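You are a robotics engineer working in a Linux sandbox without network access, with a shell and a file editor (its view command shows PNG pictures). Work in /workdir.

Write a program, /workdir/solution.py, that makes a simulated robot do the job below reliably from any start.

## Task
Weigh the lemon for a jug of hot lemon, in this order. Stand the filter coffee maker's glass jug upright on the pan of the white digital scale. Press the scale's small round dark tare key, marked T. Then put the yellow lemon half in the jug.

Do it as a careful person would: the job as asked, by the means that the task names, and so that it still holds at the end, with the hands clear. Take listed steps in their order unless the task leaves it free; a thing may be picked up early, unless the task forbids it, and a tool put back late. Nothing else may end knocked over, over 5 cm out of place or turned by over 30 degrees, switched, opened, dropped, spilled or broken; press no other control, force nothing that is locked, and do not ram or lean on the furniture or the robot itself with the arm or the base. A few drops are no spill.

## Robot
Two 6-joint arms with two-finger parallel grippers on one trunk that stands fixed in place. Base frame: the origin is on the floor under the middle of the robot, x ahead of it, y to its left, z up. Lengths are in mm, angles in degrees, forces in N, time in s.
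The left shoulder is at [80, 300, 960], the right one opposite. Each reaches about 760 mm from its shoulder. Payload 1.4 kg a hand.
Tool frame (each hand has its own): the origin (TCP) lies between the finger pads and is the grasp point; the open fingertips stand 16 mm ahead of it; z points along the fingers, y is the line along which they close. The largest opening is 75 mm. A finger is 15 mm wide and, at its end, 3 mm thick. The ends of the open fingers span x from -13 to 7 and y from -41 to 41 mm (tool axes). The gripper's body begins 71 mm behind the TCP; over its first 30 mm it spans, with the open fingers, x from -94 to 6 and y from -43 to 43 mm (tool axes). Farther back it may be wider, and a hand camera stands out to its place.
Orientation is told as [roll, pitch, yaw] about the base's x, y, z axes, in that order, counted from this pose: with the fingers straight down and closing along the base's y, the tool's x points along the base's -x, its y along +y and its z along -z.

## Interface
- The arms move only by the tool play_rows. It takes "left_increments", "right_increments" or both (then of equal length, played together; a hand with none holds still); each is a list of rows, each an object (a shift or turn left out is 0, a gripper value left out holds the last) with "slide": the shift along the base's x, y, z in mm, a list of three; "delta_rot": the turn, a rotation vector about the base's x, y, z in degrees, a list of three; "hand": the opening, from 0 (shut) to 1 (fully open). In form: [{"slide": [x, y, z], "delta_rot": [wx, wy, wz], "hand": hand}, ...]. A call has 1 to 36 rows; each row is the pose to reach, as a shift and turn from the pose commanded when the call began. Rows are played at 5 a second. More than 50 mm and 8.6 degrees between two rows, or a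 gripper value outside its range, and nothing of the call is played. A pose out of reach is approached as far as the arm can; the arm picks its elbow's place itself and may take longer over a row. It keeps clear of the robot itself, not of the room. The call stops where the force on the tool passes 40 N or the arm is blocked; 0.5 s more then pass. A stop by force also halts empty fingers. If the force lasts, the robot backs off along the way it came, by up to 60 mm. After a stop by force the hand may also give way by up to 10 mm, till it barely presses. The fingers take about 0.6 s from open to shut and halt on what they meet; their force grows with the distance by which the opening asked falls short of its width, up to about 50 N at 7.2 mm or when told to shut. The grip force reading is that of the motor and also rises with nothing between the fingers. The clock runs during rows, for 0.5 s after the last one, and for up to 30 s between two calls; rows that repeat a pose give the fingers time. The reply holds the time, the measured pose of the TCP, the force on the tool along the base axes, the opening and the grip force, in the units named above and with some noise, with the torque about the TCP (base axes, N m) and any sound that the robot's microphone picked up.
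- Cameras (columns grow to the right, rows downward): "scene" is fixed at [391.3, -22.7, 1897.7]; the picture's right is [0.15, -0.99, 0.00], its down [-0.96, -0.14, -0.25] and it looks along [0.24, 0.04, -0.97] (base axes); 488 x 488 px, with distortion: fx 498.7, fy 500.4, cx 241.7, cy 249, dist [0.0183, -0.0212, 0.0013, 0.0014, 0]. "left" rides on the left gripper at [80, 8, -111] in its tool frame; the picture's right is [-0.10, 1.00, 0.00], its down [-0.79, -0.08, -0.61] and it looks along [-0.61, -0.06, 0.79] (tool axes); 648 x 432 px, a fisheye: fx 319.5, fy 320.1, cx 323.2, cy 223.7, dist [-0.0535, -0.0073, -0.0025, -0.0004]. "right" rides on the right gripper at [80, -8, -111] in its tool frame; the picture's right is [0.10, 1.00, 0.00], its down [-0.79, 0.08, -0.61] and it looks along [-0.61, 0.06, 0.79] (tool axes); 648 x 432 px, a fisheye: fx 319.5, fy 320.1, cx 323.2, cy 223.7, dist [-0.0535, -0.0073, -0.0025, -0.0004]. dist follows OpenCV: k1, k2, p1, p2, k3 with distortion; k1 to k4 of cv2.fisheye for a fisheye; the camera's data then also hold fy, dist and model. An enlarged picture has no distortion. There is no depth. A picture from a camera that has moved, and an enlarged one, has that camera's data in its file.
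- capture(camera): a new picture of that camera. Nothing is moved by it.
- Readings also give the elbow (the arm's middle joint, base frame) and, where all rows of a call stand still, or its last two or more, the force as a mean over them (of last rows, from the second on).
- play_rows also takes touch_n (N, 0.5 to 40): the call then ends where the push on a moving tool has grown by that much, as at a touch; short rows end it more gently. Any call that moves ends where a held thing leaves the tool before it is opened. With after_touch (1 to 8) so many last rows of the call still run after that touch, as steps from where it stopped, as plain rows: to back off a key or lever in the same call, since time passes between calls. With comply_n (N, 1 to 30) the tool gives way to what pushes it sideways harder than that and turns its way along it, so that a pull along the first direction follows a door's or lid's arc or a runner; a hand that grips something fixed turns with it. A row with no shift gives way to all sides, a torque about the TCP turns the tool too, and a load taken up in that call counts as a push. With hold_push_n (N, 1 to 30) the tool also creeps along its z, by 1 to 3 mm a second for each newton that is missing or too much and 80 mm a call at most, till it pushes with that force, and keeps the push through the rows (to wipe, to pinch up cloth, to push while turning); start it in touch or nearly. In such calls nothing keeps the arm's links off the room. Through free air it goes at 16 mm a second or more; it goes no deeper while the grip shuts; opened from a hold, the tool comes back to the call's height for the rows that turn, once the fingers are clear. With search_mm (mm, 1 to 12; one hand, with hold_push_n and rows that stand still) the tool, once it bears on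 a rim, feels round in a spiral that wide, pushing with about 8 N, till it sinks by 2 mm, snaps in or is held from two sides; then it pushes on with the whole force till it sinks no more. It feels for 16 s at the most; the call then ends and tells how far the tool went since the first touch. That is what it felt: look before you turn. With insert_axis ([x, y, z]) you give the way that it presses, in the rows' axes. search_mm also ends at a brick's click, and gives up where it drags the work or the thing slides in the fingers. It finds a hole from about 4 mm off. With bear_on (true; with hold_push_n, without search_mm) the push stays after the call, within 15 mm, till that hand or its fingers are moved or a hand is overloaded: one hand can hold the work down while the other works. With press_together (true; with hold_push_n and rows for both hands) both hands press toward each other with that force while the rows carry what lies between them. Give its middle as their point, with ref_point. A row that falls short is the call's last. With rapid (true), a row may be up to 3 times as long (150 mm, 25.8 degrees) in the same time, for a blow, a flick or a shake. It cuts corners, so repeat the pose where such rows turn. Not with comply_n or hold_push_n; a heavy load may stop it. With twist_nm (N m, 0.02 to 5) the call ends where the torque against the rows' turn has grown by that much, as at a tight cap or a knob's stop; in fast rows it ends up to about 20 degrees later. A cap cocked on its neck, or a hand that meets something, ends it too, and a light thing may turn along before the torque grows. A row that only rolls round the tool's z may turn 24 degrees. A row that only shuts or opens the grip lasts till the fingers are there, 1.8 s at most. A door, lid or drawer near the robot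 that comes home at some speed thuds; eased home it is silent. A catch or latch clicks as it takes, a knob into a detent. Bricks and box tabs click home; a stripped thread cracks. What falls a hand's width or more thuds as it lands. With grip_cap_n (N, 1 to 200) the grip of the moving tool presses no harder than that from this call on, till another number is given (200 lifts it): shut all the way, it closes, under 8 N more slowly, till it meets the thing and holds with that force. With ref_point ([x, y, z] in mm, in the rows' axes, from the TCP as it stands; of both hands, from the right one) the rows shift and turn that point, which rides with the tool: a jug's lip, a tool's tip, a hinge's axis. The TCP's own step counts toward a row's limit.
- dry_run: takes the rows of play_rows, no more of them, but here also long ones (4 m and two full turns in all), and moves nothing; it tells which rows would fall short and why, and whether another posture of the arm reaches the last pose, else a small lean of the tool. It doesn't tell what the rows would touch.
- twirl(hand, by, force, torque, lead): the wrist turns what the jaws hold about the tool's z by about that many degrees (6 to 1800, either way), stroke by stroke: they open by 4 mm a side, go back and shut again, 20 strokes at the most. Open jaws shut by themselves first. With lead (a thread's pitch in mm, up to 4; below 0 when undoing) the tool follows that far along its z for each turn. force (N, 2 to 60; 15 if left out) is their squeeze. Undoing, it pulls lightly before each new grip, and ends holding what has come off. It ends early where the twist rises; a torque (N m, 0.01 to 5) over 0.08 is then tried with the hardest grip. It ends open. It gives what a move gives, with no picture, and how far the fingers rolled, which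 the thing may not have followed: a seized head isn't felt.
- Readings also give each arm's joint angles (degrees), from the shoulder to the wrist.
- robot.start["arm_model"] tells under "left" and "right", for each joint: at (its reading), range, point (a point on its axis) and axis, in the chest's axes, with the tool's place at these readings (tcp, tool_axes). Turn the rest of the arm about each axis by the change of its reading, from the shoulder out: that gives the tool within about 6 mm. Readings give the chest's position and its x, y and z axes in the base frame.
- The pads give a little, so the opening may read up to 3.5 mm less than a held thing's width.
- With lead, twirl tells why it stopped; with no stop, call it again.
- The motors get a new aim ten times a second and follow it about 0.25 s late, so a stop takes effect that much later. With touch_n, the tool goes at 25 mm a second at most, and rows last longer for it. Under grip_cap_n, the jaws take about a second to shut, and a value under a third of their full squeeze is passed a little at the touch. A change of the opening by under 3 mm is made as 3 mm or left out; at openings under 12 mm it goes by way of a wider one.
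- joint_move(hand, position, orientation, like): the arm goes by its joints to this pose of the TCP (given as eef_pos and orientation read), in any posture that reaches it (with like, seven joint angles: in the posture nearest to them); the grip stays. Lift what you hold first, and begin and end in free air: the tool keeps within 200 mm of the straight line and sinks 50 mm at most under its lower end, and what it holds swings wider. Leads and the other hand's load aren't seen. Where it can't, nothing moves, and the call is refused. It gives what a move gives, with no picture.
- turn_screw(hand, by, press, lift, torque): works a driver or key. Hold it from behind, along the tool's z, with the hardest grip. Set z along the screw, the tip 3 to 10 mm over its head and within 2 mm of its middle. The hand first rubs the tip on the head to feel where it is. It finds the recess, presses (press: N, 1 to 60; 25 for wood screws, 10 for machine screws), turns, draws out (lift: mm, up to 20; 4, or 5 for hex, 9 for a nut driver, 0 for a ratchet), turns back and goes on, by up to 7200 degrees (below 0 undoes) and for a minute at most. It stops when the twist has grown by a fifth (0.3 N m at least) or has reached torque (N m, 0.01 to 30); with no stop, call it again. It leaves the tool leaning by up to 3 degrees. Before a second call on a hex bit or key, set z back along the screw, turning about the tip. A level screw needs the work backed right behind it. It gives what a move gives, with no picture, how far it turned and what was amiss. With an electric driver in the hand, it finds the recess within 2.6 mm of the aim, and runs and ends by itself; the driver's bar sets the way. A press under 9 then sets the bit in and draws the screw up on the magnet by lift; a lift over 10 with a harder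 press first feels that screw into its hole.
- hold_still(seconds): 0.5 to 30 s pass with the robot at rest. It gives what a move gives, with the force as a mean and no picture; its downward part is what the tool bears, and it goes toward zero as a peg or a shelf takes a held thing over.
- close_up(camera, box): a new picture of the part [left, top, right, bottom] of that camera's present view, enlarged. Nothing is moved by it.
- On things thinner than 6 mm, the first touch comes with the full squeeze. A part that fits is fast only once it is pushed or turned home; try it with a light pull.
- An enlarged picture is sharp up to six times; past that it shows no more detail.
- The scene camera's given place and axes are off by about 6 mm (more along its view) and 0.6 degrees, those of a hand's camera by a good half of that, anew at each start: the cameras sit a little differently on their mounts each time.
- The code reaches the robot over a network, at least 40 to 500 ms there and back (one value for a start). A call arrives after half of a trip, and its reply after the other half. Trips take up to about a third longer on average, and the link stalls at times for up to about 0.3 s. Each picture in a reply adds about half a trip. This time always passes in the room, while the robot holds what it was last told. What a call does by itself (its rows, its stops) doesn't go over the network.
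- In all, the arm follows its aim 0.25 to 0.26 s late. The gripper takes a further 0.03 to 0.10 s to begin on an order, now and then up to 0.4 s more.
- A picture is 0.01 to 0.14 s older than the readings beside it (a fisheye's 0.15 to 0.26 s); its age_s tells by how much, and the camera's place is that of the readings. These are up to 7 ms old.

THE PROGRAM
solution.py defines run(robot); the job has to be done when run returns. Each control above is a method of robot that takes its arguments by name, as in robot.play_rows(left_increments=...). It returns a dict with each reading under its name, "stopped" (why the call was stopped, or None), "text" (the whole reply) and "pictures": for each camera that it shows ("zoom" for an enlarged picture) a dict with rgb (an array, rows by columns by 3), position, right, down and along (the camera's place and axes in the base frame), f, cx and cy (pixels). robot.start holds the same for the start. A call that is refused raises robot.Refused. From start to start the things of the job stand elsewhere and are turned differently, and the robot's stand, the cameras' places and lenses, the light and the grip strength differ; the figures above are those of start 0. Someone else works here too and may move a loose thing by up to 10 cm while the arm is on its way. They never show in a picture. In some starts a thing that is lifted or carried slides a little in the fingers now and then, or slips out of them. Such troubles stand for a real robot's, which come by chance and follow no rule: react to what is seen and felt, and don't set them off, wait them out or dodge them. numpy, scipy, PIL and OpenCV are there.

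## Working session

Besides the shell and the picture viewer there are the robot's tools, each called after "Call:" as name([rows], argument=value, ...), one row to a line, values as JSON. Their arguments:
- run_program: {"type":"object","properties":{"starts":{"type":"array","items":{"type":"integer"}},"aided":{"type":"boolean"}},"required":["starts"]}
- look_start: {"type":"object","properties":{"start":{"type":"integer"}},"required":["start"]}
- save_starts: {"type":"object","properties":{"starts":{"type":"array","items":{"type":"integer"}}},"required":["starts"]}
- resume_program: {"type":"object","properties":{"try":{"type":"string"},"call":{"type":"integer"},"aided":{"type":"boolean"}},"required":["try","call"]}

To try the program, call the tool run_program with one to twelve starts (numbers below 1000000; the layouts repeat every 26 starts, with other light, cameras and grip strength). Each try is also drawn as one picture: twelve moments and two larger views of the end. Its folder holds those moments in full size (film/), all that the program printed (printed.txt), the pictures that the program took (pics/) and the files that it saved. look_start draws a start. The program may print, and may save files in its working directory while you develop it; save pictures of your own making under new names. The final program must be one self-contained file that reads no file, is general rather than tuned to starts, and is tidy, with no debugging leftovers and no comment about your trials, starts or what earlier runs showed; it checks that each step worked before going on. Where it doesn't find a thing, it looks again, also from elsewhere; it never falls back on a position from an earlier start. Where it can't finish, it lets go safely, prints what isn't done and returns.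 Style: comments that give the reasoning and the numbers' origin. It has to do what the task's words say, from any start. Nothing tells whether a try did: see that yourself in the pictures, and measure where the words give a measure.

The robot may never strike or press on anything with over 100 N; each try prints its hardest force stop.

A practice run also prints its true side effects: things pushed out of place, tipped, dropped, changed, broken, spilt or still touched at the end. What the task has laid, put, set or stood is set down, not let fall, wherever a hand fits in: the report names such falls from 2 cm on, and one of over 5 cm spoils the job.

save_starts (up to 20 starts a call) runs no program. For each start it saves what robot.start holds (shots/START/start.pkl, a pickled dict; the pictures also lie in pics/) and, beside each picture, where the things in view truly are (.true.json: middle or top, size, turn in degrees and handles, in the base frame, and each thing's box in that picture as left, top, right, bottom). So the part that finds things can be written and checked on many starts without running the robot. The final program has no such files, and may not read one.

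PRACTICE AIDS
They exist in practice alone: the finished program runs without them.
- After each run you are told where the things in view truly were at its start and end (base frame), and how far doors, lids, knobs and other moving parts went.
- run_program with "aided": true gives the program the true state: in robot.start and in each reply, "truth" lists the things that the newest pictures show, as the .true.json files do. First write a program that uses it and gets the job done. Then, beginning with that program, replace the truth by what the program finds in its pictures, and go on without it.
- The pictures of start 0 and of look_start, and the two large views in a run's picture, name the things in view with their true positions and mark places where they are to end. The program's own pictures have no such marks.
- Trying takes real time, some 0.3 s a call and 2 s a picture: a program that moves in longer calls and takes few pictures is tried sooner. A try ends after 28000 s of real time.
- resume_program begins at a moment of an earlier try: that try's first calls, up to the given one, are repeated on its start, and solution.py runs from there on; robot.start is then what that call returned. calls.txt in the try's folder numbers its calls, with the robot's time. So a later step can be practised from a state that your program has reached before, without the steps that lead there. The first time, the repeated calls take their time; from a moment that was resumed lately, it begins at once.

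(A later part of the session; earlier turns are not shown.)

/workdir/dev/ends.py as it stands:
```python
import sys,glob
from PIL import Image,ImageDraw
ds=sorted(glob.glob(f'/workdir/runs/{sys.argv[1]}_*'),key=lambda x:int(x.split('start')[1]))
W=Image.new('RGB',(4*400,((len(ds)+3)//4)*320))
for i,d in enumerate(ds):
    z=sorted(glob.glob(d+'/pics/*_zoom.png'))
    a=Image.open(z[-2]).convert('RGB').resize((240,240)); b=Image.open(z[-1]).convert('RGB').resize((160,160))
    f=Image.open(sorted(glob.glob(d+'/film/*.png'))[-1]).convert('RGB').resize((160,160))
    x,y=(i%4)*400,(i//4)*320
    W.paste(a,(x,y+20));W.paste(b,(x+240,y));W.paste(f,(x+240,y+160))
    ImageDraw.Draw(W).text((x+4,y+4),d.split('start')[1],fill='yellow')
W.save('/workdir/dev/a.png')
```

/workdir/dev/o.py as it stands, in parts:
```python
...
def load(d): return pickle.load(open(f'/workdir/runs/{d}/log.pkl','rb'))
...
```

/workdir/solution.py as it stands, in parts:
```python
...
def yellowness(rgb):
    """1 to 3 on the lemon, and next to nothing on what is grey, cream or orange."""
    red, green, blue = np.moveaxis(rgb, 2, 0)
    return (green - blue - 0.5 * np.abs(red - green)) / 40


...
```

View /workdir/dev/a.png

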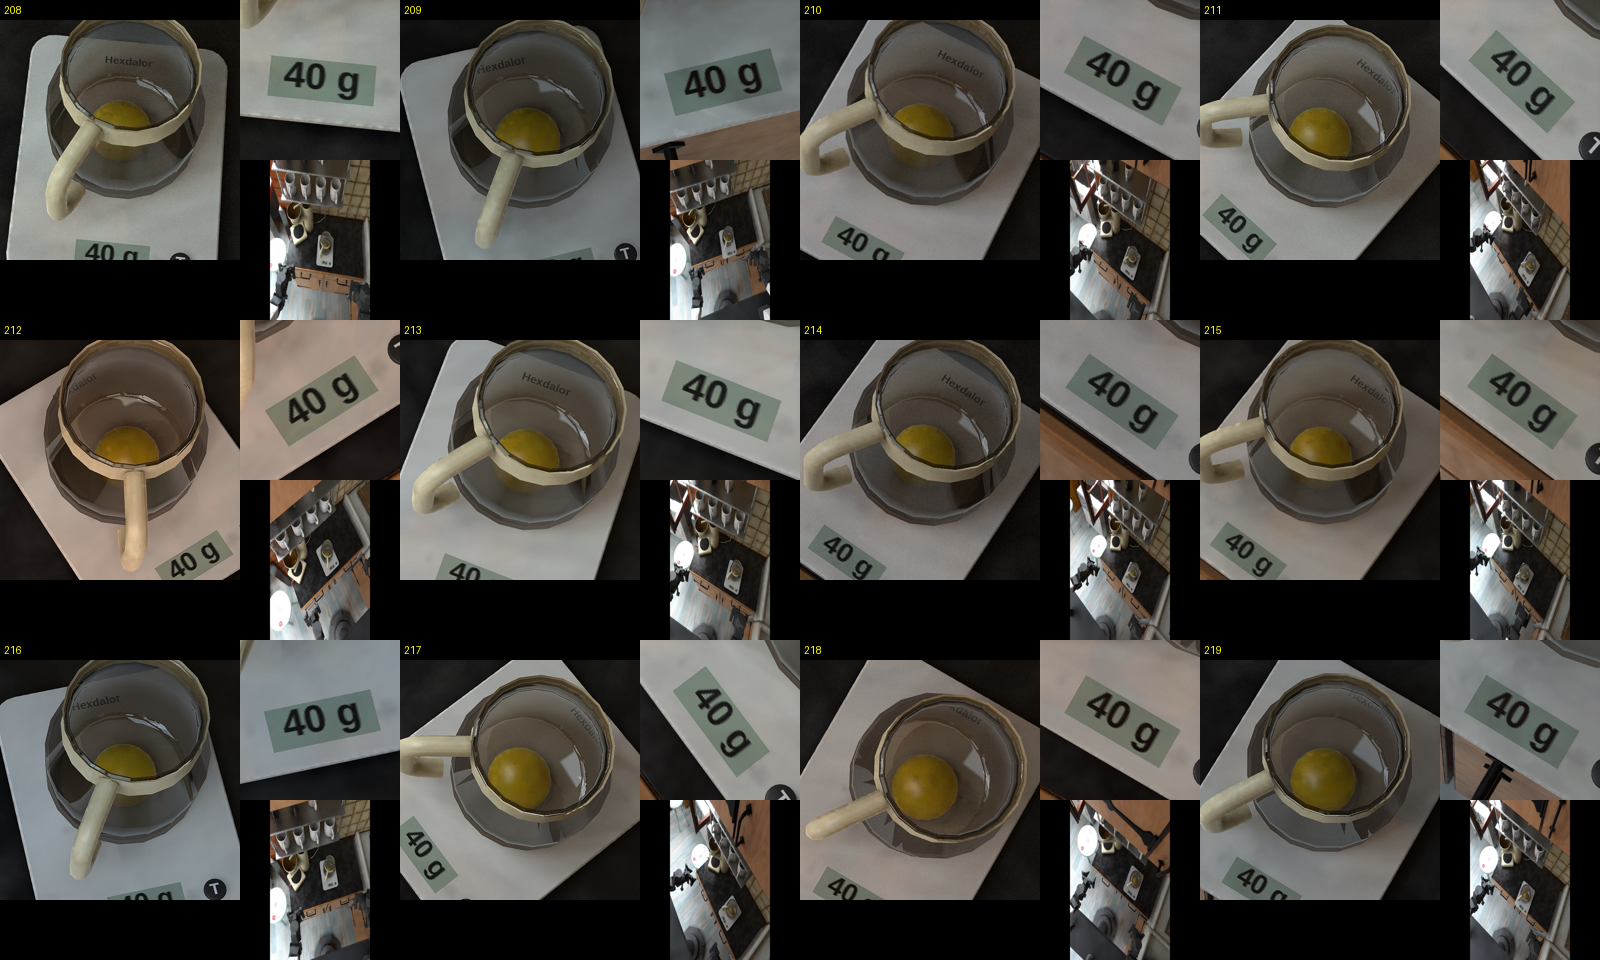

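Call:
run_program(starts=[220,221,222,223,224,225,226,227,228,229,230,231])

```text
start 220: the program ran to its end; ended at 164 s after 94 calls; force stops 0; side effects: none; picture: runs/033_start220/film.png
truly, at the start (base frame, mm): coffee jug middle [690.0, 251.0, 892.0], turned -168.0 degrees; kitchen scale pan top [628.0, -42.0, 808.0], turned -90.0 degrees; kitchen scale tare button middle [524.0, -97.0, 809.0], slid to -0.0 (shut 0.0, open 2.0); lemon half middle [711.0, -194.0, 803.0], turned -110.0 degrees; coffee maker switch middle [664.0, 336.0, 814.0], turned to 0.0 degrees (shut 0.0, open 50.0); corner cupboard second drawer middle [593.0, -250.0, 678.0], slid to 0.0 (shut 0.0, open 266.0); corner cupboard first drawer middle [593.0, 150.0, 678.0], slid to 0.0 (shut 0.0, open 266.0); coffee filter cone middle [714.0, 256.0, 1023.0], turned -148.0 degrees; kitchen scale middle [610.0, -42.0, 799.0], turned -90.0 degrees; filter coffee maker middle [739.0, 216.0, 944.0], turned -148.0 degrees
truly, at the end (base frame, mm): coffee jug middle [606.0, -29.0, 872.0], turned 151.0 degrees; kitchen scale pan top [628.0, -42.0, 808.0], turned -90.0 degrees; kitchen scale tare button middle [524.0, -97.0, 809.0], slid to -0.0 (shut 0.0, open 2.0); lemon half middle [633.0, -44.0, 825.0], turned -94.0 degrees; coffee filter cone middle [714.0, 256.0, 1023.0], turned -148.0 degrees; coffee maker switch middle [664.0, 336.0, 814.0], turned to 0.0 degrees (shut 0.0, open 50.0); filter coffee maker middle [739.0, 216.0, 944.0], turned -148.0 degrees; corner cupboard second drawer middle [593.0, -250.0, 678.0], slid to 0.0 (shut 0.0, open 266.0); corner cupboard first drawer middle [593.0, 150.0, 678.0], slid to 0.0 (shut 0.0, open 266.0);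 kitchen scale middle [610.0, -42.0, 799.0], turned -90.0 degrees; mug middle [733.0, 247.0, 1228.0], turned -170.0 degrees; mug middle [733.0, 132.0, 1228.0], turned -170.0 degrees; mug middle [733.0, 17.0, 1228.0], turned -170.0 degrees
truly, parts that move: kitchen scale tare button slides from 0 (shut) to 2 (open) mm: -0 at the start, -0 to 2 on the way, -0 at the end; coffee maker switch turns from 0 (shut) to 50 (open) degrees: 0 at the start, 0 to 0 on the way, 0 at the end; corner cupboard second drawer slides from 0 (shut) to 266 (open) mm: 0 at the start, 0 to 0 on the way, 0 at the end; corner cupboard first drawer slides from 0 (shut) to 266 (open) mm: 0 at the start, 0 to 0 on the way, 0 at the end
Done: the jug stands on the tared scale, with the lemon in it.

start 221: the program ran to its end; ended at 157 s after 110 calls; force stops 0; side effects: none; picture: runs/033_start221/film.png
truly, at the start (base frame, mm): coffee jug middle [740.0, 251.0, 892.0], turned -168.0 degrees; kitchen scale pan top [678.0, -129.0, 808.0], turned -90.0 degrees; kitchen scale tare button middle [574.0, -184.0, 809.0], slid to -0.0 (shut 0.0, open 2.0); lemon half middle [643.0, -416.0, 803.0], turned -110.0 degrees; corner cupboard second drawer middle [643.0, -250.0, 678.0], slid to 0.0 (shut 0.0, open 266.0); kitchen scale middle [660.0, -129.0, 799.0], turned -90.0 degrees; coffee maker switch middle [714.0, 336.0, 814.0], turned to 0.0 degrees (shut 0.0, open 50.0); corner cupboard first drawer middle [643.0, 150.0, 678.0], slid to 0.0 (shut 0.0, open 266.0); coffee filter cone middle [764.0, 256.0, 1023.0], turned -148.0 degrees; filter coffee maker middle [789.0, 216.0, 944.0], turned -148.0 degrees
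truly, at the end (base frame, mm): coffee jug middle [659.0, -113.0, 872.0], turned 143.0 degrees; kitchen scale pan top [678.0, -129.0, 808.0], turned -90.0 degrees; kitchen scale tare button middle [574.0, -184.0, 809.0], slid to -0.0 (shut 0.0, open 2.0); lemon half middle [672.0, -127.0, 825.0], turned -84.0 degrees; coffee filter cone middle [764.0, 256.0, 1023.0], turned -148.0 degrees; coffee maker switch middle [714.0, 336.0, 814.0], turned to 0.0 degrees (shut 0.0, open 50.0); kitchen scale middle [660.0, -129.0, 799.0], turned -90.0 degrees; corner cupboard first drawer middle [643.0, 150.0, 678.0], slid to 0.0 (shut 0.0, open 266.0); filter coffee maker middle [789.0, 216.0, 944.0], turned -148.0 degrees; corner cupboard second drawer middle [643.0, -250.0, 678.0], slid to 0.0 (shut 0.0, open 266.0); mug middle [783.0, 247.0, 1228.0], turned -170.0 degrees; mug middle [783.0, 132.0, 1228.0], turned -170.0 degrees
truly, parts that move: kitchen scale tare button slides from 0 (shut) to 2 (open) mm: -0 at the start, -0 to 2 on the way, -0 at the end; corner cupboard second drawer slides from 0 (shut) to 266 (open) mm: 0 at the start, 0 to 0 on the way, 0 at the end; coffee maker switch turns from 0 (shut) to 50 (open) degrees: 0 at the start, 0 to 0 on the way, 0 at the end; corner cupboard first drawer slides from 0 (shut) to 266 (open) mm: 0 at the start, 0 to 0 on the way, 0 at the end
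Setback in putting the lemon in the jug: the lemon has been moved
Done: the jug stands on the tared scale, with the lemon in it.

start 222: the program ran to its end; ended at 148 s after 97 calls; force stops 0; side effects: none; picture: runs/033_start222/film.png
truly, at the start (base frame, mm): coffee jug middle [740.0, 251.0, 892.0], turned -168.0 degrees; kitchen scale pan top [678.0, -176.0, 808.0], turned -90.0 degrees; kitchen scale tare button middle [574.0, -231.0, 809.0], slid to -0.0 (shut 0.0, open 2.0); lemon half middle [680.0, -377.0, 803.0], turned 147.0 degrees; kitchen scale middle [660.0, -176.0, 799.0], turned -90.0 degrees; corner cupboard second drawer middle [643.0, -250.0, 678.0], slid to 0.0 (shut 0.0, open 266.0); coffee maker switch middle [714.0, 336.0, 814.0], turned to 0.0 degrees (shut 0.0, open 50.0); corner cupboard first drawer middle [643.0, 150.0, 678.0], slid to 0.0 (shut 0.0, open 266.0); coffee filter cone middle [764.0, 256.0, 1023.0], turned -148.0 degrees; filter coffee maker middle [789.0, 216.0, 944.0], turned -148.0 degrees
truly, at the end (base frame, mm): coffee jug middle [666.0, -161.0, 872.0], turned 141.0 degrees; kitchen scale pan top [678.0, -176.0, 808.0], turned -90.0 degrees; kitchen scale tare button middle [574.0, -231.0, 809.0], slid to -0.0 (shut 0.0, open 2.0); lemon half middle [680.0, -177.0, 825.0], turned 167.0 degrees; coffee maker switch middle [714.0, 336.0, 814.0], turned to 0.0 degrees (shut 0.0, open 50.0); coffee filter cone middle [764.0, 256.0, 1023.0], turned -148.0 degrees; kitchen scale middle [660.0, -176.0, 799.0], turned -90.0 degrees; corner cupboard first drawer middle [643.0, 150.0, 678.0], slid to 0.0 (shut 0.0, open 266.0); filter coffee maker middle [789.0, 216.0, 944.0], turned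 -148.0 degrees; corner cupboard second drawer middle [643.0, -250.0, 678.0], slid to 0.0 (shut 0.0, open 266.0); mug middle [783.0, 247.0, 1228.0], turned -170.0 degrees; mug middle [783.0, 132.0, 1228.0], turned -170.0 degrees
truly, parts that move: kitchen scale tare button slides from 0 (shut) to 2 (open) mm: -0 at the start, -0 to 2 on the way, -0 at the end; corner cupboard second drawer slides from 0 (shut) to 266 (open) mm: 0 at the start, 0 to 0 on the way, 0 at the end; coffee maker switch turns from 0 (shut) to 50 (open) degrees: 0 at the start, 0 to 0 on the way, 0 at the end; corner cupboard first drawer slides from 0 (shut) to 266 (open) mm: 0 at the start, 0 to 0 on the way, 0 at the end
Done: the jug stands on the tared scale, with the lemon in it.

start 223: the program ran to its end; ended at 152 s after 96 calls; force stops 0; side effects: none; picture: runs/033_start223/film.png
truly, at the start (base frame, mm): coffee jug middle [790.0, 251.0, 892.0], turned -168.0 degrees; kitchen scale pan top [694.0, -100.0, 808.0], turned -90.0 degrees; kitchen scale tare button middle [590.0, -155.0, 809.0], slid to -0.0 (shut 0.0, open 2.0); lemon half middle [648.0, -387.0, 803.0], turned -91.0 degrees; kitchen scale middle [676.0, -100.0, 799.0], turned -90.0 degrees; corner cupboard second drawer middle [693.0, -250.0, 678.0], slid to 0.0 (shut 0.0, open 266.0); coffee maker switch middle [764.0, 336.0, 814.0], turned to 0.0 degrees (shut 0.0, open 50.0); corner cupboard first drawer middle [693.0, 150.0, 678.0], slid to 0.0 (shut 0.0, open 266.0); coffee filter cone middle [814.0, 256.0, 1023.0], turned -148.0 degrees
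truly, at the end (base frame, mm): coffee jug middle [679.0, -88.0, 872.0], turned 147.0 degrees; kitchen scale pan top [694.0, -100.0, 808.0], turned -90.0 degrees; kitchen scale tare button middle [590.0, -155.0, 809.0], slid to -0.0 (shut 0.0, open 2.0); lemon half middle [712.0, -100.0, 825.0], turned -64.0 degrees; coffee filter cone middle [814.0, 256.0, 1023.0], turned -148.0 degrees; coffee maker switch middle [764.0, 336.0, 814.0], turned to 0.0 degrees (shut 0.0, open 50.0); kitchen scale middle [676.0, -100.0, 799.0], turned -90.0 degrees; corner cupboard first drawer middle [693.0, 150.0, 678.0], slid to 0.0 (shut 0.0, open 266.0); filter coffee maker middle [839.0, 216.0, 944.0], turned -148.0 degrees; corner cupboard second drawer middle [693.0, -250.0, 678.0], slid to 0.0 (shut 0.0, open 266.0)
truly, parts that move: kitchen scale tare button slides from 0 (shut) to 2 (open) mm: -0 at the start, -0 to 2 on the way, -0 at the end; corner cupboard second drawer slides from 0 (shut) to 266 (open) mm: 0 at the start, 0 to 0 on the way, 0 at the end; coffee maker switch turns from 0 (shut) to 50 (open) degrees: 0 at the start, 0 to 0 on the way, 0 at the end; corner cupboard first drawer slides from 0 (shut) to 266 (open) mm: 0 at the start, 0 to 0 on the way, 0 at the end
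Done: the jug stands on the tared scale, with the lemon in it.

start 224: the program ran to its end; ended at 192 s after 129 calls; force stops 0; side effects: none; picture: runs/033_start224/film.png
truly, at the start (base frame, mm): coffee jug middle [740.0, 251.0, 892.0], turned -168.0 degrees; kitchen scale pan top [678.0, -252.0, 808.0], turned -90.0 degrees; kitchen scale tare button middle [574.0, -307.0, 809.0], slid to -0.0 (shut 0.0, open 2.0); lemon half middle [548.0, -414.0, 803.0], turned 74.0 degrees; kitchen scale middle [660.0, -252.0, 799.0], turned -90.0 degrees; corner cupboard second drawer middle [643.0, -250.0, 678.0], slid to 0.0 (shut 0.0, open 266.0); coffee maker switch middle [714.0, 336.0, 814.0], turned to 0.0 degrees (shut 0.0, open 50.0); corner cupboard first drawer middle [643.0, 150.0, 678.0], slid to 0.0 (shut 0.0, open 266.0); coffee filter cone middle [764.0, 256.0, 1023.0], turned -148.0 degrees; filter coffee maker middle [789.0, 216.0, 944.0], turned -148.0 degrees
truly, at the end (base frame, mm): coffee jug middle [655.0, -238.0, 872.0], turned 152.0 degrees; kitchen scale pan top [678.0, -252.0, 808.0], turned -90.0 degrees; kitchen scale tare button middle [574.0, -307.0, 809.0], slid to -0.0 (shut 0.0, open 2.0); lemon half middle [674.0, -250.0, 825.0], turned 103.0 degrees; coffee maker switch middle [714.0, 336.0, 814.0], turned to 0.0 degrees (shut 0.0, open 50.0); coffee filter cone middle [764.0, 256.0, 1023.0], turned -148.0 degrees; kitchen scale middle [660.0, -252.0, 799.0], turned -90.0 degrees; corner cupboard first drawer middle [643.0, 150.0, 678.0], slid to 0.0 (shut 0.0, open 266.0); filter coffee maker middle [789.0, 216.0, 944.0], turned -148.0 degrees; corner cupboard second drawer middle [643.0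, -250.0, 678.0], slid to 0.0 (shut 0.0, open 266.0); mug middle [783.0, 247.0, 1228.0], turned -170.0 degrees; mug middle [783.0, 132.0, 1228.0], turned -170.0 degrees
truly, parts that move: kitchen scale tare button slides from 0 (shut) to 2 (open) mm: -0 at the start, -0 to 2 on the way, -0 at the end; corner cupboard second drawer slides from 0 (shut) to 266 (open) mm: 0 at the start, 0 to 0 on the way, 0 at the end; coffee maker switch turns from 0 (shut) to 50 (open) degrees: 0 at the start, 0 to 0 on the way, 0 at the end; corner cupboard first drawer slides from 0 (shut) to 266 (open) mm: 0 at the start, 0 to 0 on the way, 0 at the end
Done: the jug stands on the tared scale, with the lemon in it.

start 225: the program ran to its end; ended at 287 s after 183 calls; force stops 0; side effects: none; picture: runs/033_start225/film.png
truly, at the start (base frame, mm): coffee jug middle [740.0, 201.0, 892.0], turned -168.0 degrees; kitchen scale pan top [678.0, -235.0, 808.0], turned -90.0 degrees; kitchen scale tare button middle [574.0, -290.0, 809.0], slid to -0.0 (shut 0.0, open 2.0); lemon half middle [661.0, -430.0, 803.0], turned -59.0 degrees; kitchen scale middle [660.0, -235.0, 799.0], turned -90.0 degrees; corner cupboard second drawer middle [643.0, -300.0, 678.0], slid to 0.0 (shut 0.0, open 266.0); coffee maker switch middle [714.0, 286.0, 814.0], turned to 0.0 degrees (shut 0.0, open 50.0); corner cupboard first drawer middle [643.0, 100.0, 678.0], slid to 0.0 (shut 0.0, open 266.0); coffee filter cone middle [764.0, 206.0, 1023.0], turned -148.0 degrees; filter coffee maker middle [789.0, 166.0, 944.0], turned -148.0 degrees
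truly, at the end (base frame, mm): coffee jug middle [660.0, -219.0, 872.0], turned 154.0 degrees; kitchen scale pan top [678.0, -235.0, 808.0], turned -90.0 degrees; kitchen scale tare button middle [574.0, -290.0, 809.0], slid to -0.0 (shut 0.0, open 2.0); lemon half middle [679.0, -228.0, 825.0], turned -29.0 degrees; coffee maker switch middle [714.0, 286.0, 814.0], turned to 0.0 degrees (shut 0.0, open 50.0); kitchen scale middle [660.0, -235.0, 799.0], turned -90.0 degrees; coffee filter cone middle [764.0, 206.0, 1023.0], turned -148.0 degrees; corner cupboard second drawer middle [643.0, -300.0, 678.0], slid to 0.0 (shut 0.0, open 266.0); filter coffee maker middle [789.0, 166.0, 944.0], turned -148.0 degrees; corner cupboard first drawer middle [643.0, 100.0, 678.0], slid to 0.0 (shut 0.0, open 266.0); mug middle [783.0, 197.0, 1228.0], turned -170.0 degrees
truly, parts that move: kitchen scale tare button slides from 0 (shut) to 2 (open) mm: -0 at the start, -0 to 2 on the way, -0 at the end; corner cupboard second drawer slides from 0 (shut) to 266 (open) mm: 0 at the start, 0 to 0 on the way, 0 at the end; coffee maker switch turns from 0 (shut) to 50 (open) degrees: 0 at the start, 0 to 0 on the way, 0 at the end; corner cupboard first drawer slides from 0 (shut) to 266 (open) mm: 0 at the start, 0 to 0 on the way, 0 at the end
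Setback in putting the lemon in the jug: stopped in row 6 (right hand): the held thing left the tool; the commanded pose is now the measured one
Done: the jug stands on the tared scale, with the lemon in it.

start 226: the program ran to its end; ended at 183 s after 126 calls; force stops 0; side effects: none; picture: runs/033_start226/film.png
truly, at the start (base frame, mm): coffee jug middle [740.0, 201.0, 892.0], turned -168.0 degrees; kitchen scale pan top [678.0, -312.0, 808.0], turned -90.0 degrees; kitchen scale tare button middle [574.0, -367.0, 809.0], slid to -0.0 (shut 0.0, open 2.0); lemon half middle [700.0, -477.0, 803.0], turned 17.0 degrees; kitchen scale middle [660.0, -312.0, 799.0], turned -90.0 degrees; corner cupboard second drawer middle [643.0, -300.0, 678.0], slid to 0.0 (shut 0.0, open 266.0); coffee maker switch middle [714.0, 286.0, 814.0], turned to 0.0 degrees (shut 0.0, open 50.0); corner cupboard first drawer middle [643.0, 100.0, 678.0], slid to 0.0 (shut 0.0, open 266.0); coffee filter cone middle [764.0, 206.0, 1023.0], turned -148.0 degrees; filter coffee maker middle [789.0, 166.0, 944.0], turned -148.0 degrees
truly, at the end (base frame, mm): coffee jug middle [659.0, -301.0, 872.0], turned 150.0 degrees; kitchen scale pan top [678.0, -312.0, 808.0], turned -90.0 degrees; kitchen scale tare button middle [574.0, -367.0, 809.0], slid to -0.0 (shut 0.0, open 2.0); lemon half middle [674.0, -313.0, 825.0], turned 38.0 degrees; coffee maker switch middle [714.0, 286.0, 814.0], turned to 0.0 degrees (shut 0.0, open 50.0); coffee filter cone middle [764.0, 206.0, 1023.0], turned -148.0 degrees; kitchen scale middle [660.0, -312.0, 799.0], turned -90.0 degrees; filter coffee maker middle [789.0, 166.0, 944.0], turned -148.0 degrees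; corner cupboard first drawer middle [643.0, 100.0, 678.0], slid to 0.0 (shut 0.0, open 266.0); corner cupboard second drawer middle [643.0, -300.0, 678.0], slid to 0.0 (shut 0.0, open 266.0); mug middle [783.0, 197.0, 1228.0], turned -170.0 degrees
truly, parts that move: kitchen scale tare button slides from 0 (shut) to 2 (open) mm: -0 at the start, -0 to 2 on the way, -0 at the end; corner cupboard second drawer slides from 0 (shut) to 266 (open) mm: 0 at the start, 0 to 0 on the way, 0 at the end; coffee maker switch turns from 0 (shut) to 50 (open) degrees: 0 at the start, 0 to 0 on the way, 0 at the end; corner cupboard first drawer slides from 0 (shut) to 266 (open) mm: 0 at the start, 0 to 0 on the way, 0 at the end
Done: the jug stands on the tared scale, with the lemon in it.

start 227: the program ran to its end; ended at 206 s after 109 calls; force stops 0; side effects: none; picture: runs/033_start227/film.png
truly, at the start (base frame, mm): coffee jug middle [740.0, 251.0, 892.0], turned -168.0 degrees; kitchen scale pan top [614.0, -100.0, 808.0], turned -90.0 degrees; kitchen scale tare button middle [510.0, -155.0, 809.0], slid to -0.0 (shut 0.0, open 2.0); lemon half middle [721.0, -284.0, 803.0], turned 99.0 degrees; kitchen scale middle [596.0, -100.0, 799.0], turned -90.0 degrees; corner cupboard second drawer middle [643.0, -250.0, 678.0], slid to 0.0 (shut 0.0, open 266.0); coffee maker switch middle [714.0, 336.0, 814.0], turned to 0.0 degrees (shut 0.0, open 50.0); corner cupboard first drawer middle [643.0, 150.0, 678.0], slid to 0.0 (shut 0.0, open 266.0); coffee filter cone middle [764.0, 256.0, 1023.0], turned -148.0 degrees; filter coffee maker middle [789.0, 216.0, 944.0], turned -148.0 degrees
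truly, at the end (base frame, mm): coffee jug middle [595.0, -86.0, 872.0], turned 146.0 degrees; kitchen scale pan top [614.0, -100.0, 808.0], turned -90.0 degrees; kitchen scale tare button middle [510.0, -155.0, 809.0], slid to -0.0 (shut 0.0, open 2.0); lemon half middle [612.0, -104.0, 825.0], turned 118.0 degrees; coffee filter cone middle [764.0, 256.0, 1023.0], turned -148.0 degrees; coffee maker switch middle [714.0, 336.0, 814.0], turned to 0.0 degrees (shut 0.0, open 50.0); kitchen scale middle [596.0, -100.0, 799.0], turned -90.0 degrees; corner cupboard first drawer middle [643.0, 150.0, 678.0], slid to 0.0 (shut 0.0, open 266.0); filter coffee maker middle [789.0, 216.0, 944.0], turned -148.0 degrees; corner cupboard second drawer middle [643.0, -250.0, 678.0], slid to 0.0 (shut 0.0, open 266.0); mug middle [783.0, 247.0, 1228.0], turned -170.0 degrees; mug middle [783.0, 132.0, 1228.0], turned -170.0 degrees
truly, parts that move: kitchen scale tare button slides from 0 (shut) to 2 (open) mm: -0 at the start, -0 to 2 on the way, -0 at the end; corner cupboard second drawer slides from 0 (shut) to 266 (open) mm: 0 at the start, 0 to 0 on the way, 0 at the end; coffee maker switch turns from 0 (shut) to 50 (open) degrees: 0 at the start, 0 to 0 on the way, 0 at the end; corner cupboard first drawer slides from 0 (shut) to 266 (open) mm: 0 at the start, 0 to 0 on the way, 0 at the end
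Setback in putting the lemon in the jug: the lemon has been moved
Done: the jug stands on the tared scale, with the lemon in it.

start 228: the program ran to its end; ended at 205 s after 124 calls; force stops 0; side effects: none; picture: runs/033_start228/film.png
truly, at the start (base frame, mm): coffee jug middle [740.0, 201.0, 892.0], turned -168.0 degrees; kitchen scale pan top [678.0, -302.0, 808.0], turned -90.0 degrees; kitchen scale tare button middle [574.0, -357.0, 809.0], slid to -0.0 (shut 0.0, open 2.0); lemon half middle [560.0, -447.0, 803.0], turned -170.0 degrees; kitchen scale middle [660.0, -302.0, 799.0], turned -90.0 degrees; corner cupboard second drawer middle [643.0, -300.0, 678.0], slid to 0.0 (shut 0.0, open 266.0); coffee maker switch middle [714.0, 286.0, 814.0], turned to 0.0 degrees (shut 0.0, open 50.0); corner cupboard first drawer middle [643.0, 100.0, 678.0], slid to 0.0 (shut 0.0, open 266.0); coffee filter cone middle [764.0, 206.0, 1023.0], turned -148.0 degrees; filter coffee maker middle [789.0, 166.0, 944.0], turned -148.0 degrees
truly, at the end (base frame, mm): coffee jug middle [659.0, -288.0, 872.0], turned 154.0 degrees; kitchen scale pan top [678.0, -302.0, 808.0], turned -90.0 degrees; kitchen scale tare button middle [574.0, -357.0, 809.0], slid to -0.0 (shut 0.0, open 2.0); lemon half middle [679.0, -299.0, 825.0], turned -136.0 degrees; coffee maker switch middle [714.0, 286.0, 814.0], turned to 0.0 degrees (shut 0.0, open 50.0); kitchen scale middle [660.0, -302.0, 799.0], turned -90.0 degrees; coffee filter cone middle [764.0, 206.0, 1023.0], turned -148.0 degrees; filter coffee maker middle [789.0, 166.0, 944.0], turned -148.0 degrees; corner cupboard second drawer middle [643.0, -300.0, 678.0], slid to 0.0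 (shut 0.0, open 266.0); corner cupboard first drawer middle [643.0, 100.0, 678.0], slid to 0.0 (shut 0.0, open 266.0); mug middle [783.0, 197.0, 1228.0], turned -170.0 degrees
truly, parts that move: kitchen scale tare button slides from 0 (shut) to 2 (open) mm: -0 at the start, -0 to 2 on the way, -0 at the end; corner cupboard second drawer slides from 0 (shut) to 266 (open) mm: 0 at the start, 0 to 0 on the way, 0 at the end; coffee maker switch turns from 0 (shut) to 50 (open) degrees: 0 at the start, 0 to 0 on the way, 0 at the end; corner cupboard first drawer slides from 0 (shut) to 266 (open) mm: 0 at the start, 0 to 0 on the way, 0 at the end
Done: the jug stands on the tared scale, with the lemon in it.

start 229: the program ran to its end; ended at 140 s after 94 calls; force stops 0; side effects: none; picture: runs/033_start229/film.png
truly, at the start (base frame, mm): coffee jug middle [740.0, 251.0, 892.0], turned -168.0 degrees; kitchen scale pan top [632.0, -100.0, 808.0], turned -90.0 degrees; kitchen scale tare button middle [528.0, -155.0, 809.0], slid to -0.0 (shut 0.0, open 2.0); lemon half middle [550.0, -253.0, 803.0], turned 137.0 degrees; kitchen scale middle [614.0, -100.0, 799.0], turned -90.0 degrees; corner cupboard second drawer middle [643.0, -250.0, 678.0], slid to 0.0 (shut 0.0, open 266.0); coffee maker switch middle [714.0, 336.0, 814.0], turned to 0.0 degrees (shut 0.0, open 50.0); corner cupboard first drawer middle [643.0, 150.0, 678.0], slid to 0.0 (shut 0.0, open 266.0); coffee filter cone middle [764.0, 256.0, 1023.0], turned -148.0 degrees; filter coffee maker middle [789.0, 216.0, 944.0], turned -148.0 degrees
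truly, at the end (base frame, mm): coffee jug middle [609.0, -84.0, 872.0], turned 146.0 degrees; kitchen scale pan top [632.0, -100.0, 808.0], turned -90.0 degrees; kitchen scale tare button middle [528.0, -155.0, 809.0], slid to -0.0 (shut 0.0, open 2.0); lemon half middle [627.0, -99.0, 825.0], turned 151.0 degrees; coffee filter cone middle [764.0, 256.0, 1023.0], turned -148.0 degrees; coffee maker switch middle [714.0, 336.0, 814.0], turned to 0.0 degrees (shut 0.0, open 50.0); kitchen scale middle [614.0, -100.0, 799.0], turned -90.0 degrees; corner cupboard first drawer middle [643.0, 150.0, 678.0], slid to 0.0 (shut 0.0, open 266.0); filter coffee maker middle [789.0, 216.0, 944.0], turned -148.0 degrees; corner cupboard second drawer middle [643.0, -250.0, 678.0], slid to 0.0 (shut 0.0, open 266.0); mug middle [783.0, 247.0, 1228.0], turned -170.0 degrees; mug middle [783.0, 132.0, 1228.0], turned -170.0 degrees
truly, parts that move: kitchen scale tare button slides from 0 (shut) to 2 (open) mm: -0 at the start, -0 to 2 on the way, -0 at the end; corner cupboard second drawer slides from 0 (shut) to 266 (open) mm: 0 at the start, 0 to 0 on the way, 0 at the end; coffee maker switch turns from 0 (shut) to 50 (open) degrees: 0 at the start, 0 to 0 on the way, 0 at the end; corner cupboard first drawer slides from 0 (shut) to 266 (open) mm: 0 at the start, 0 to 0 on the way, 0 at the end
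Done: the jug stands on the tared scale, with the lemon in it.

start 230: the program ran to its end; ended at 231 s after 125 calls; force stops 0; side effects: none; picture: runs/033_start230/film.png
truly, at the start (base frame, mm): coffee jug middle [790.0, 251.0, 892.0], turned -168.0 degrees; kitchen scale pan top [728.0, -173.0, 808.0], turned -90.0 degrees; kitchen scale tare button middle [624.0, -228.0, 809.0], slid to -0.0 (shut 0.0, open 2.0); lemon half middle [707.0, -328.0, 803.0], turned -87.0 degrees; kitchen scale middle [710.0, -173.0, 799.0], turned -90.0 degrees; corner cupboard second drawer middle [693.0, -250.0, 678.0], slid to 0.0 (shut 0.0, open 266.0); coffee maker switch middle [764.0, 336.0, 814.0], turned to 0.0 degrees (shut 0.0, open 50.0); corner cupboard first drawer middle [693.0, 150.0, 678.0], slid to 0.0 (shut 0.0, open 266.0); coffee filter cone middle [814.0, 256.0, 1023.0], turned -148.0 degrees
truly, at the end (base frame, mm): coffee jug middle [704.0, -158.0, 872.0], turned 153.0 degrees; kitchen scale pan top [728.0, -173.0, 808.0], turned -90.0 degrees; kitchen scale tare button middle [624.0, -228.0, 809.0], slid to -0.0 (shut 0.0, open 2.0); lemon half middle [727.0, -166.0, 825.0], turned -65.0 degrees; coffee filter cone middle [814.0, 256.0, 1023.0], turned -148.0 degrees; coffee maker switch middle [764.0, 336.0, 814.0], turned to 0.0 degrees (shut 0.0, open 50.0); kitchen scale middle [710.0, -173.0, 799.0], turned -90.0 degrees; corner cupboard first drawer middle [693.0, 150.0, 678.0], slid to 0.0 (shut 0.0, open 266.0); corner cupboard second drawer middle [693.0, -250.0, 678.0], slid to 0.0 (shut 0.0, open 266.0); filter coffee maker middle [839.0, 216.0, 944.0], turned -148.0 degrees
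truly, parts that move: kitchen scale tare button slides from 0 (shut) to 2 (open) mm: -0 at the start, -0 to 2 on the way, -0 at the end; corner cupboard second drawer slides from 0 (shut) to 266 (open) mm: 0 at the start, 0 to 0 on the way, 0 at the end; coffee maker switch turns from 0 (shut) to 50 (open) degrees: 0 at the start, 0 to 0 on the way, 0 at the end; corner cupboard first drawer slides from 0 (shut) to 266 (open) mm: 0 at the start, 0 to 0 on the way, 0 at the end
Done: the jug stands on the tared scale, with the lemon in it.

start 231: the program ran to its end; ended at 141 s after 94 calls; force stops 0; side effects: none; picture: runs/033_start231/film.png
truly, at the start (base frame, mm): coffee jug middle [690.0, 251.0, 892.0], turned -168.0 degrees; kitchen scale pan top [628.0, -51.0, 808.0], turned -90.0 degrees; kitchen scale tare button middle [524.0, -106.0, 809.0], slid to -0.0 (shut 0.0, open 2.0); lemon half middle [703.0, -306.0, 803.0], turned 114.0 degrees; coffee maker switch middle [664.0, 336.0, 814.0], turned to 0.0 degrees (shut 0.0, open 50.0); corner cupboard second drawer middle [593.0, -250.0, 678.0], slid to 0.0 (shut 0.0, open 266.0); corner cupboard first drawer middle [593.0, 150.0, 678.0], slid to 0.0 (shut 0.0, open 266.0); kitchen scale middle [610.0, -51.0, 799.0], turned -90.0 degrees; coffee filter cone middle [714.0, 256.0, 1023.0], turned -148.0 degrees; filter coffee maker middle [739.0, 216.0, 944.0], turned -148.0 degrees
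truly, at the end (base frame, mm): coffee jug middle [609.0, -39.0, 872.0], turned 148.0 degrees; kitchen scale pan top [628.0, -51.0, 808.0], turned -90.0 degrees; kitchen scale tare button middle [524.0, -106.0, 809.0], slid to -0.0 (shut 0.0, open 2.0); lemon half middle [626.0, -54.0, 825.0], turned 140.0 degrees; coffee filter cone middle [714.0, 256.0, 1023.0], turned -148.0 degrees; coffee maker switch middle [664.0, 336.0, 814.0], turned to 0.0 degrees (shut 0.0, open 50.0); filter coffee maker middle [739.0, 216.0, 944.0], turned -148.0 degrees; corner cupboard first drawer middle [593.0, 150.0, 678.0], slid to 0.0 (shut 0.0, open 266.0); corner cupboard second drawer middle [593.0, -250.0, 678.0], slid to 0.0 (shut 0.0, open 266.0); kitchen scale middle [610.0, -51.0, 799.0], turned -90.0 degrees; mug middle [733.0, 247.0, 1228.0], turned -170.0 degrees; mug middle [733.0, 132.0, 1228.0], turned -170.0 degrees; mug middle [733.0, 17.0, 1228.0], turned -170.0 degrees
truly, parts that move: kitchen scale tare button slides from 0 (shut) to 2 (open) mm: -0 at the start, -0 to 1.7 on the way, -0 at the end; coffee maker switch turns from 0 (shut) to 50 (open) degrees: 0 at the start, 0 to 0 on the way, 0 at the end; corner cupboard second drawer slides from 0 (shut) to 266 (open) mm: 0 at the start, 0 to 0 on the way, 0 at the end; corner cupboard first drawer slides from 0 (shut) to 266 (open) mm: 0 at the start, 0 to 0 on the way, 0 at the end
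Done: the jug stands on the tared scale, with the lemon in it.
```

```bash
cd /workdir && python3 dev/ends.py 033
python3 - <<'E'
import numpy as np
R={220:(606,-29,151,628,-42,633,-44),221:(659,-113,143,678,-129,672,-127),222:(666,-161,141,678,-176,680,-177),223:(679,-88,147,694,-100,712,-100),224:(655,-238,152,678,-252,674,-250),225:(660,-219,154,678,-235,679,-228),226:(659,-301,150,678,-312,674,-313),227:(595,-86,146,614,-100,612,-104),228:(659,-288,154,678,-302,679,-299),229:(609,-84,146,632,-100,627,-99),230:(704,-158,153,728,-173,727,-166),231:(609,-39,148,628,-51,626,-54)}
for k,(x,y,t,px,py,lx,ly) in R.items():
    a=np.array([x,y])+24.5*np.array([np.cos(np.radians(t+180)),np.sin(np.radians(t+180))])
    print(k,'jug axis off pan centre %.1f'%np.hypot(*(a-[px,py])),'lemon off jug axis %.1f'%np.hypot(*(a-[lx,ly])))
E
```

```text
220 jug axis off pan centre 1.3 lemon off jug axis 6.4
221 jug axis off pan centre 1.4 lemon off jug axis 6.6
222 jug axis off pan centre 7.1 lemon off jug axis 5.1
223 jug axis off pan centre 5.7 lemon off jug axis 12.5
224 jug axis off pan centre 2.8 lemon off jug axis 2.7
225 jug axis off pan centre 6.6 lemon off jug axis 3.5
226 jug axis off pan centre 2.5 lemon off jug axis 6.2
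227 jug axis off pan centre 1.3 lemon off jug axis 5.4
228 jug axis off pan centre 4.4 lemon off jug axis 2.0
229 jug axis off pan centre 3.5 lemon off jug axis 2.7
230 jug axis off pan centre 4.4 lemon off jug axis 3.3
231 jug axis off pan centre 2.0 lemon off jug axis 4.3
```

View /workdir/dev/a.png

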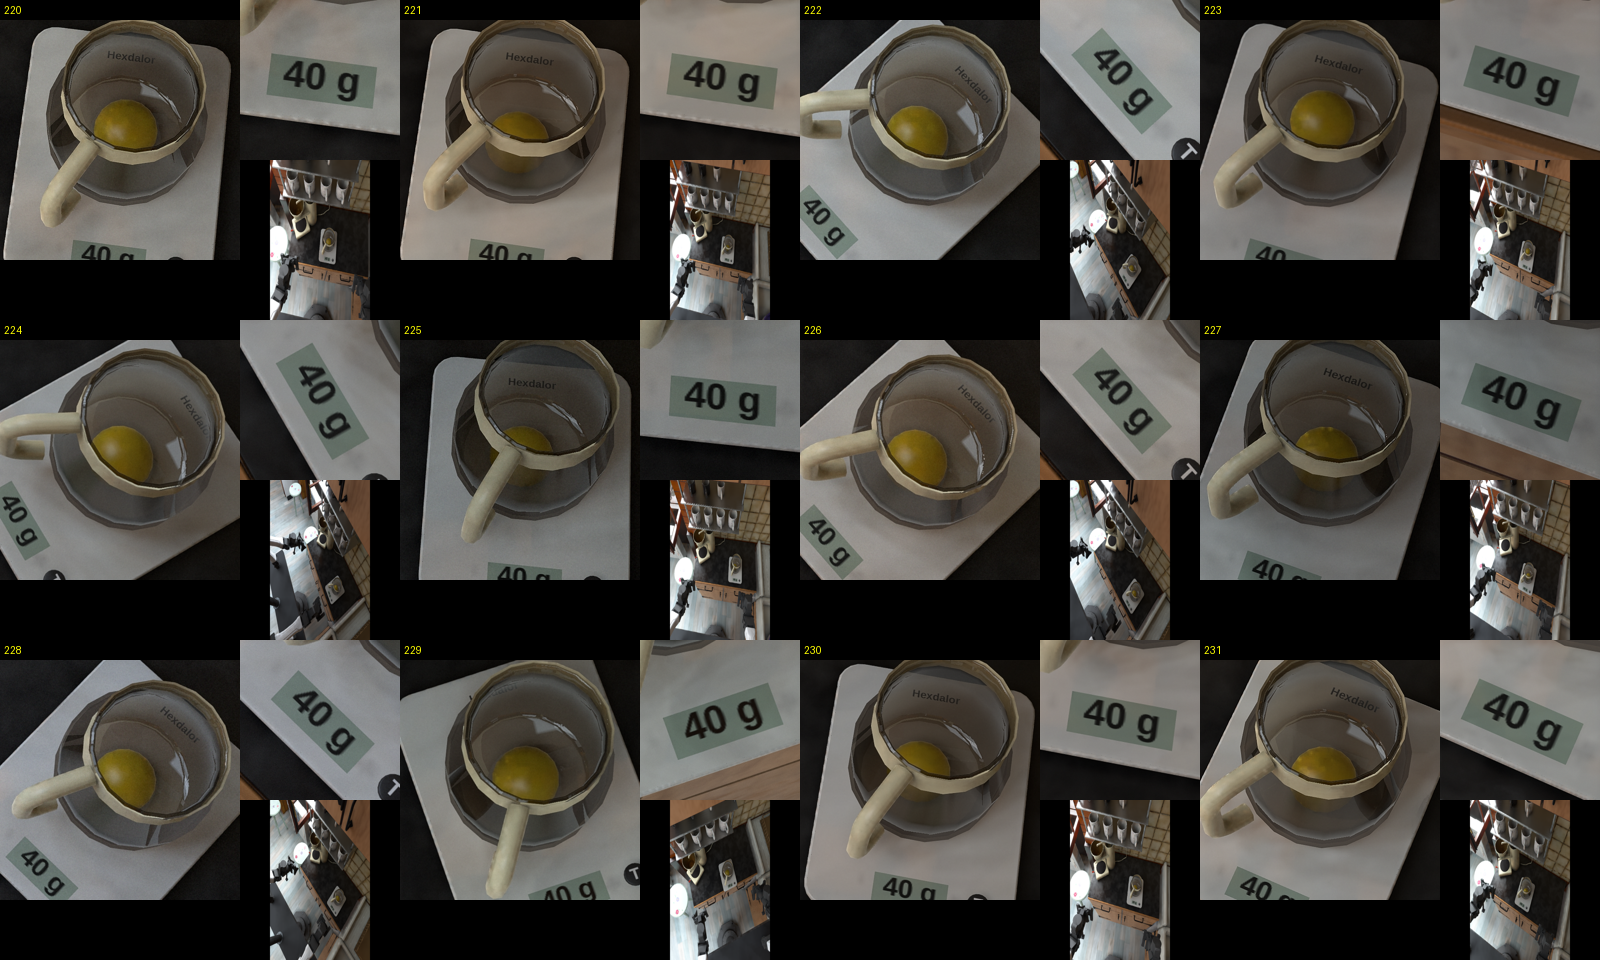

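View /workdir/runs/033_start225/film.png

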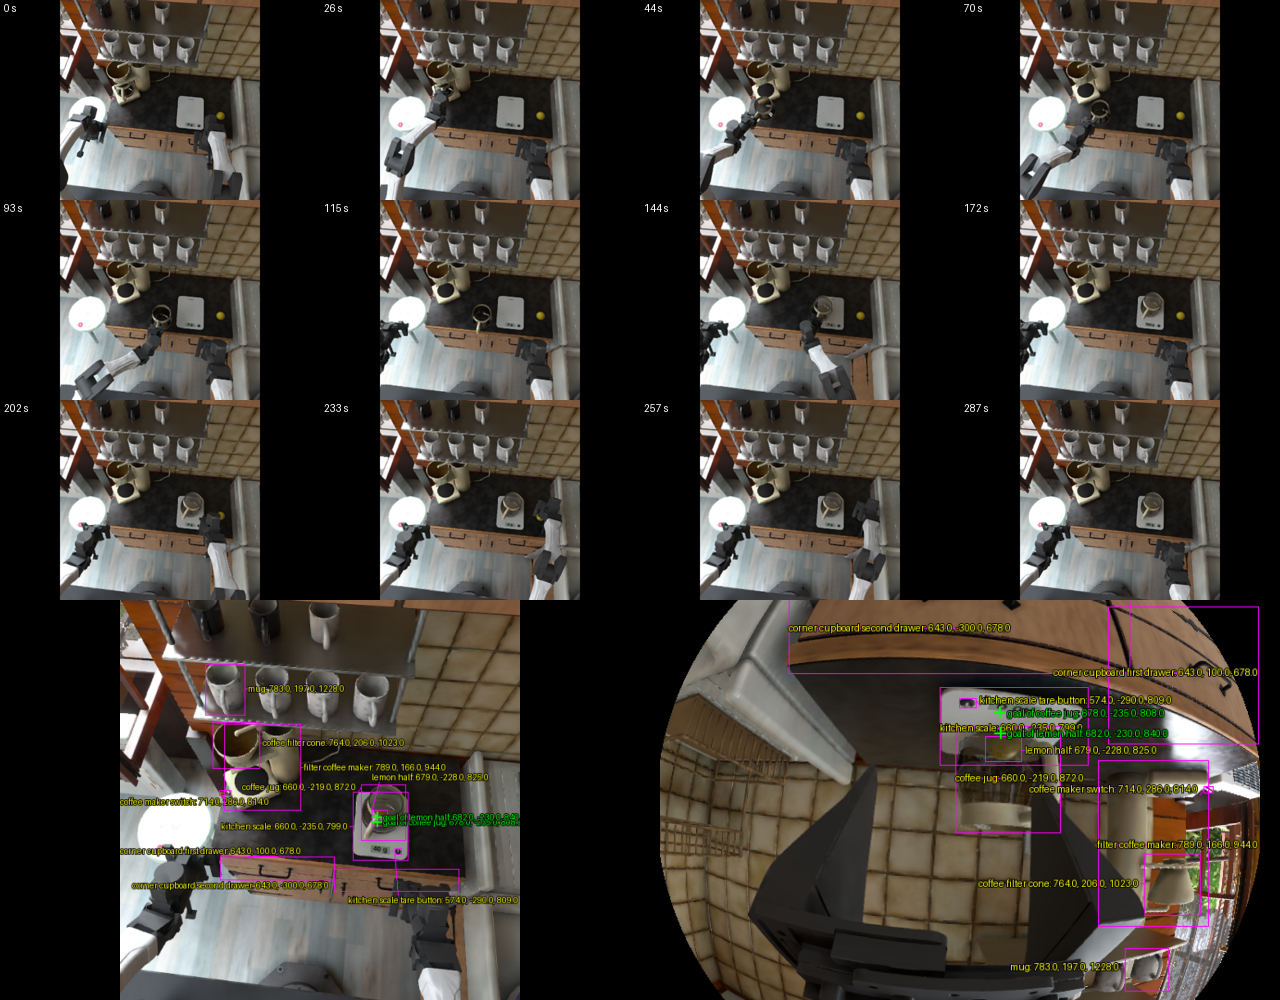

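```bash
cd /workdir && cat > dev/margin.py <<'E'
import sys,glob,json,numpy as np
sys.path.insert(0,'/workdir')
from PIL import Image
import solution as S
for run in sys.argv[1:]:
  for d in sorted(glob.glob(f'/workdir/runs/{run}_*'),key=lambda x:int(x.split('start')[1])):
    z=sorted(glob.glob(d+'/pics/*_zoom.png'))[-2]
    j=json.load(open(z[:-4]+'.json')); rgb=np.asarray(Image.open(z).convert('RGB'),np.float32)
    pos=np.array(j['position']); al=np.array(j['along'])
    dist=(pos[2]-823)/-al[2]
    f=j.get('f',j.get('fx'))
    ray=np.array([ (rgb.shape[1]/2-j['cx'])/f,(rgb.shape[0]/2-j['cy'])/f,1])
    w=ray@np.array([j['right'],j['down'],j['along']]); depth=(pos[2]-823)/-w[2]
    y=S.yellowness(rgb)
    area=(y>0.8).sum()*(depth/f)**2
    print(d.split('start')[1],'%.3f'%(area/(np.pi*2500)),'peak %.1f'%np.percentile(y,99.5),end=' | ')
E
python3 dev/margin.py 032 033
```

```text
208 0.092 peak 1.6 | 209 0.143 peak 1.4 | 210 0.086 peak 1.4 | 211 0.179 peak 1.6 | 212 0.134 peak 1.4 | 213 0.115 peak 1.7 | 214 0.118 peak 1.4 | 215 0.129 peak 1.4 | 216 0.112 peak 1.5 | 217 0.232 peak 1.7 | 218 0.242 peak 1.5 | 219 0.226 peak 1.5 | 220 0.191 peak 1.6 | 221 0.077 peak 1.3 | 222 0.175 peak 1.7 | 223 0.200 peak 1.5 | 224 0.172 peak 1.6 | 225 0.048 peak 1.1 | 226 0.188 peak 1.6 | 227 0.086 peak 1.2 | 228 0.196 peak 1.6 | 229 0.192 peak 1.5 | 230 0.086 peak 1.4 | 231 0.106 peak 1.4 | 
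```

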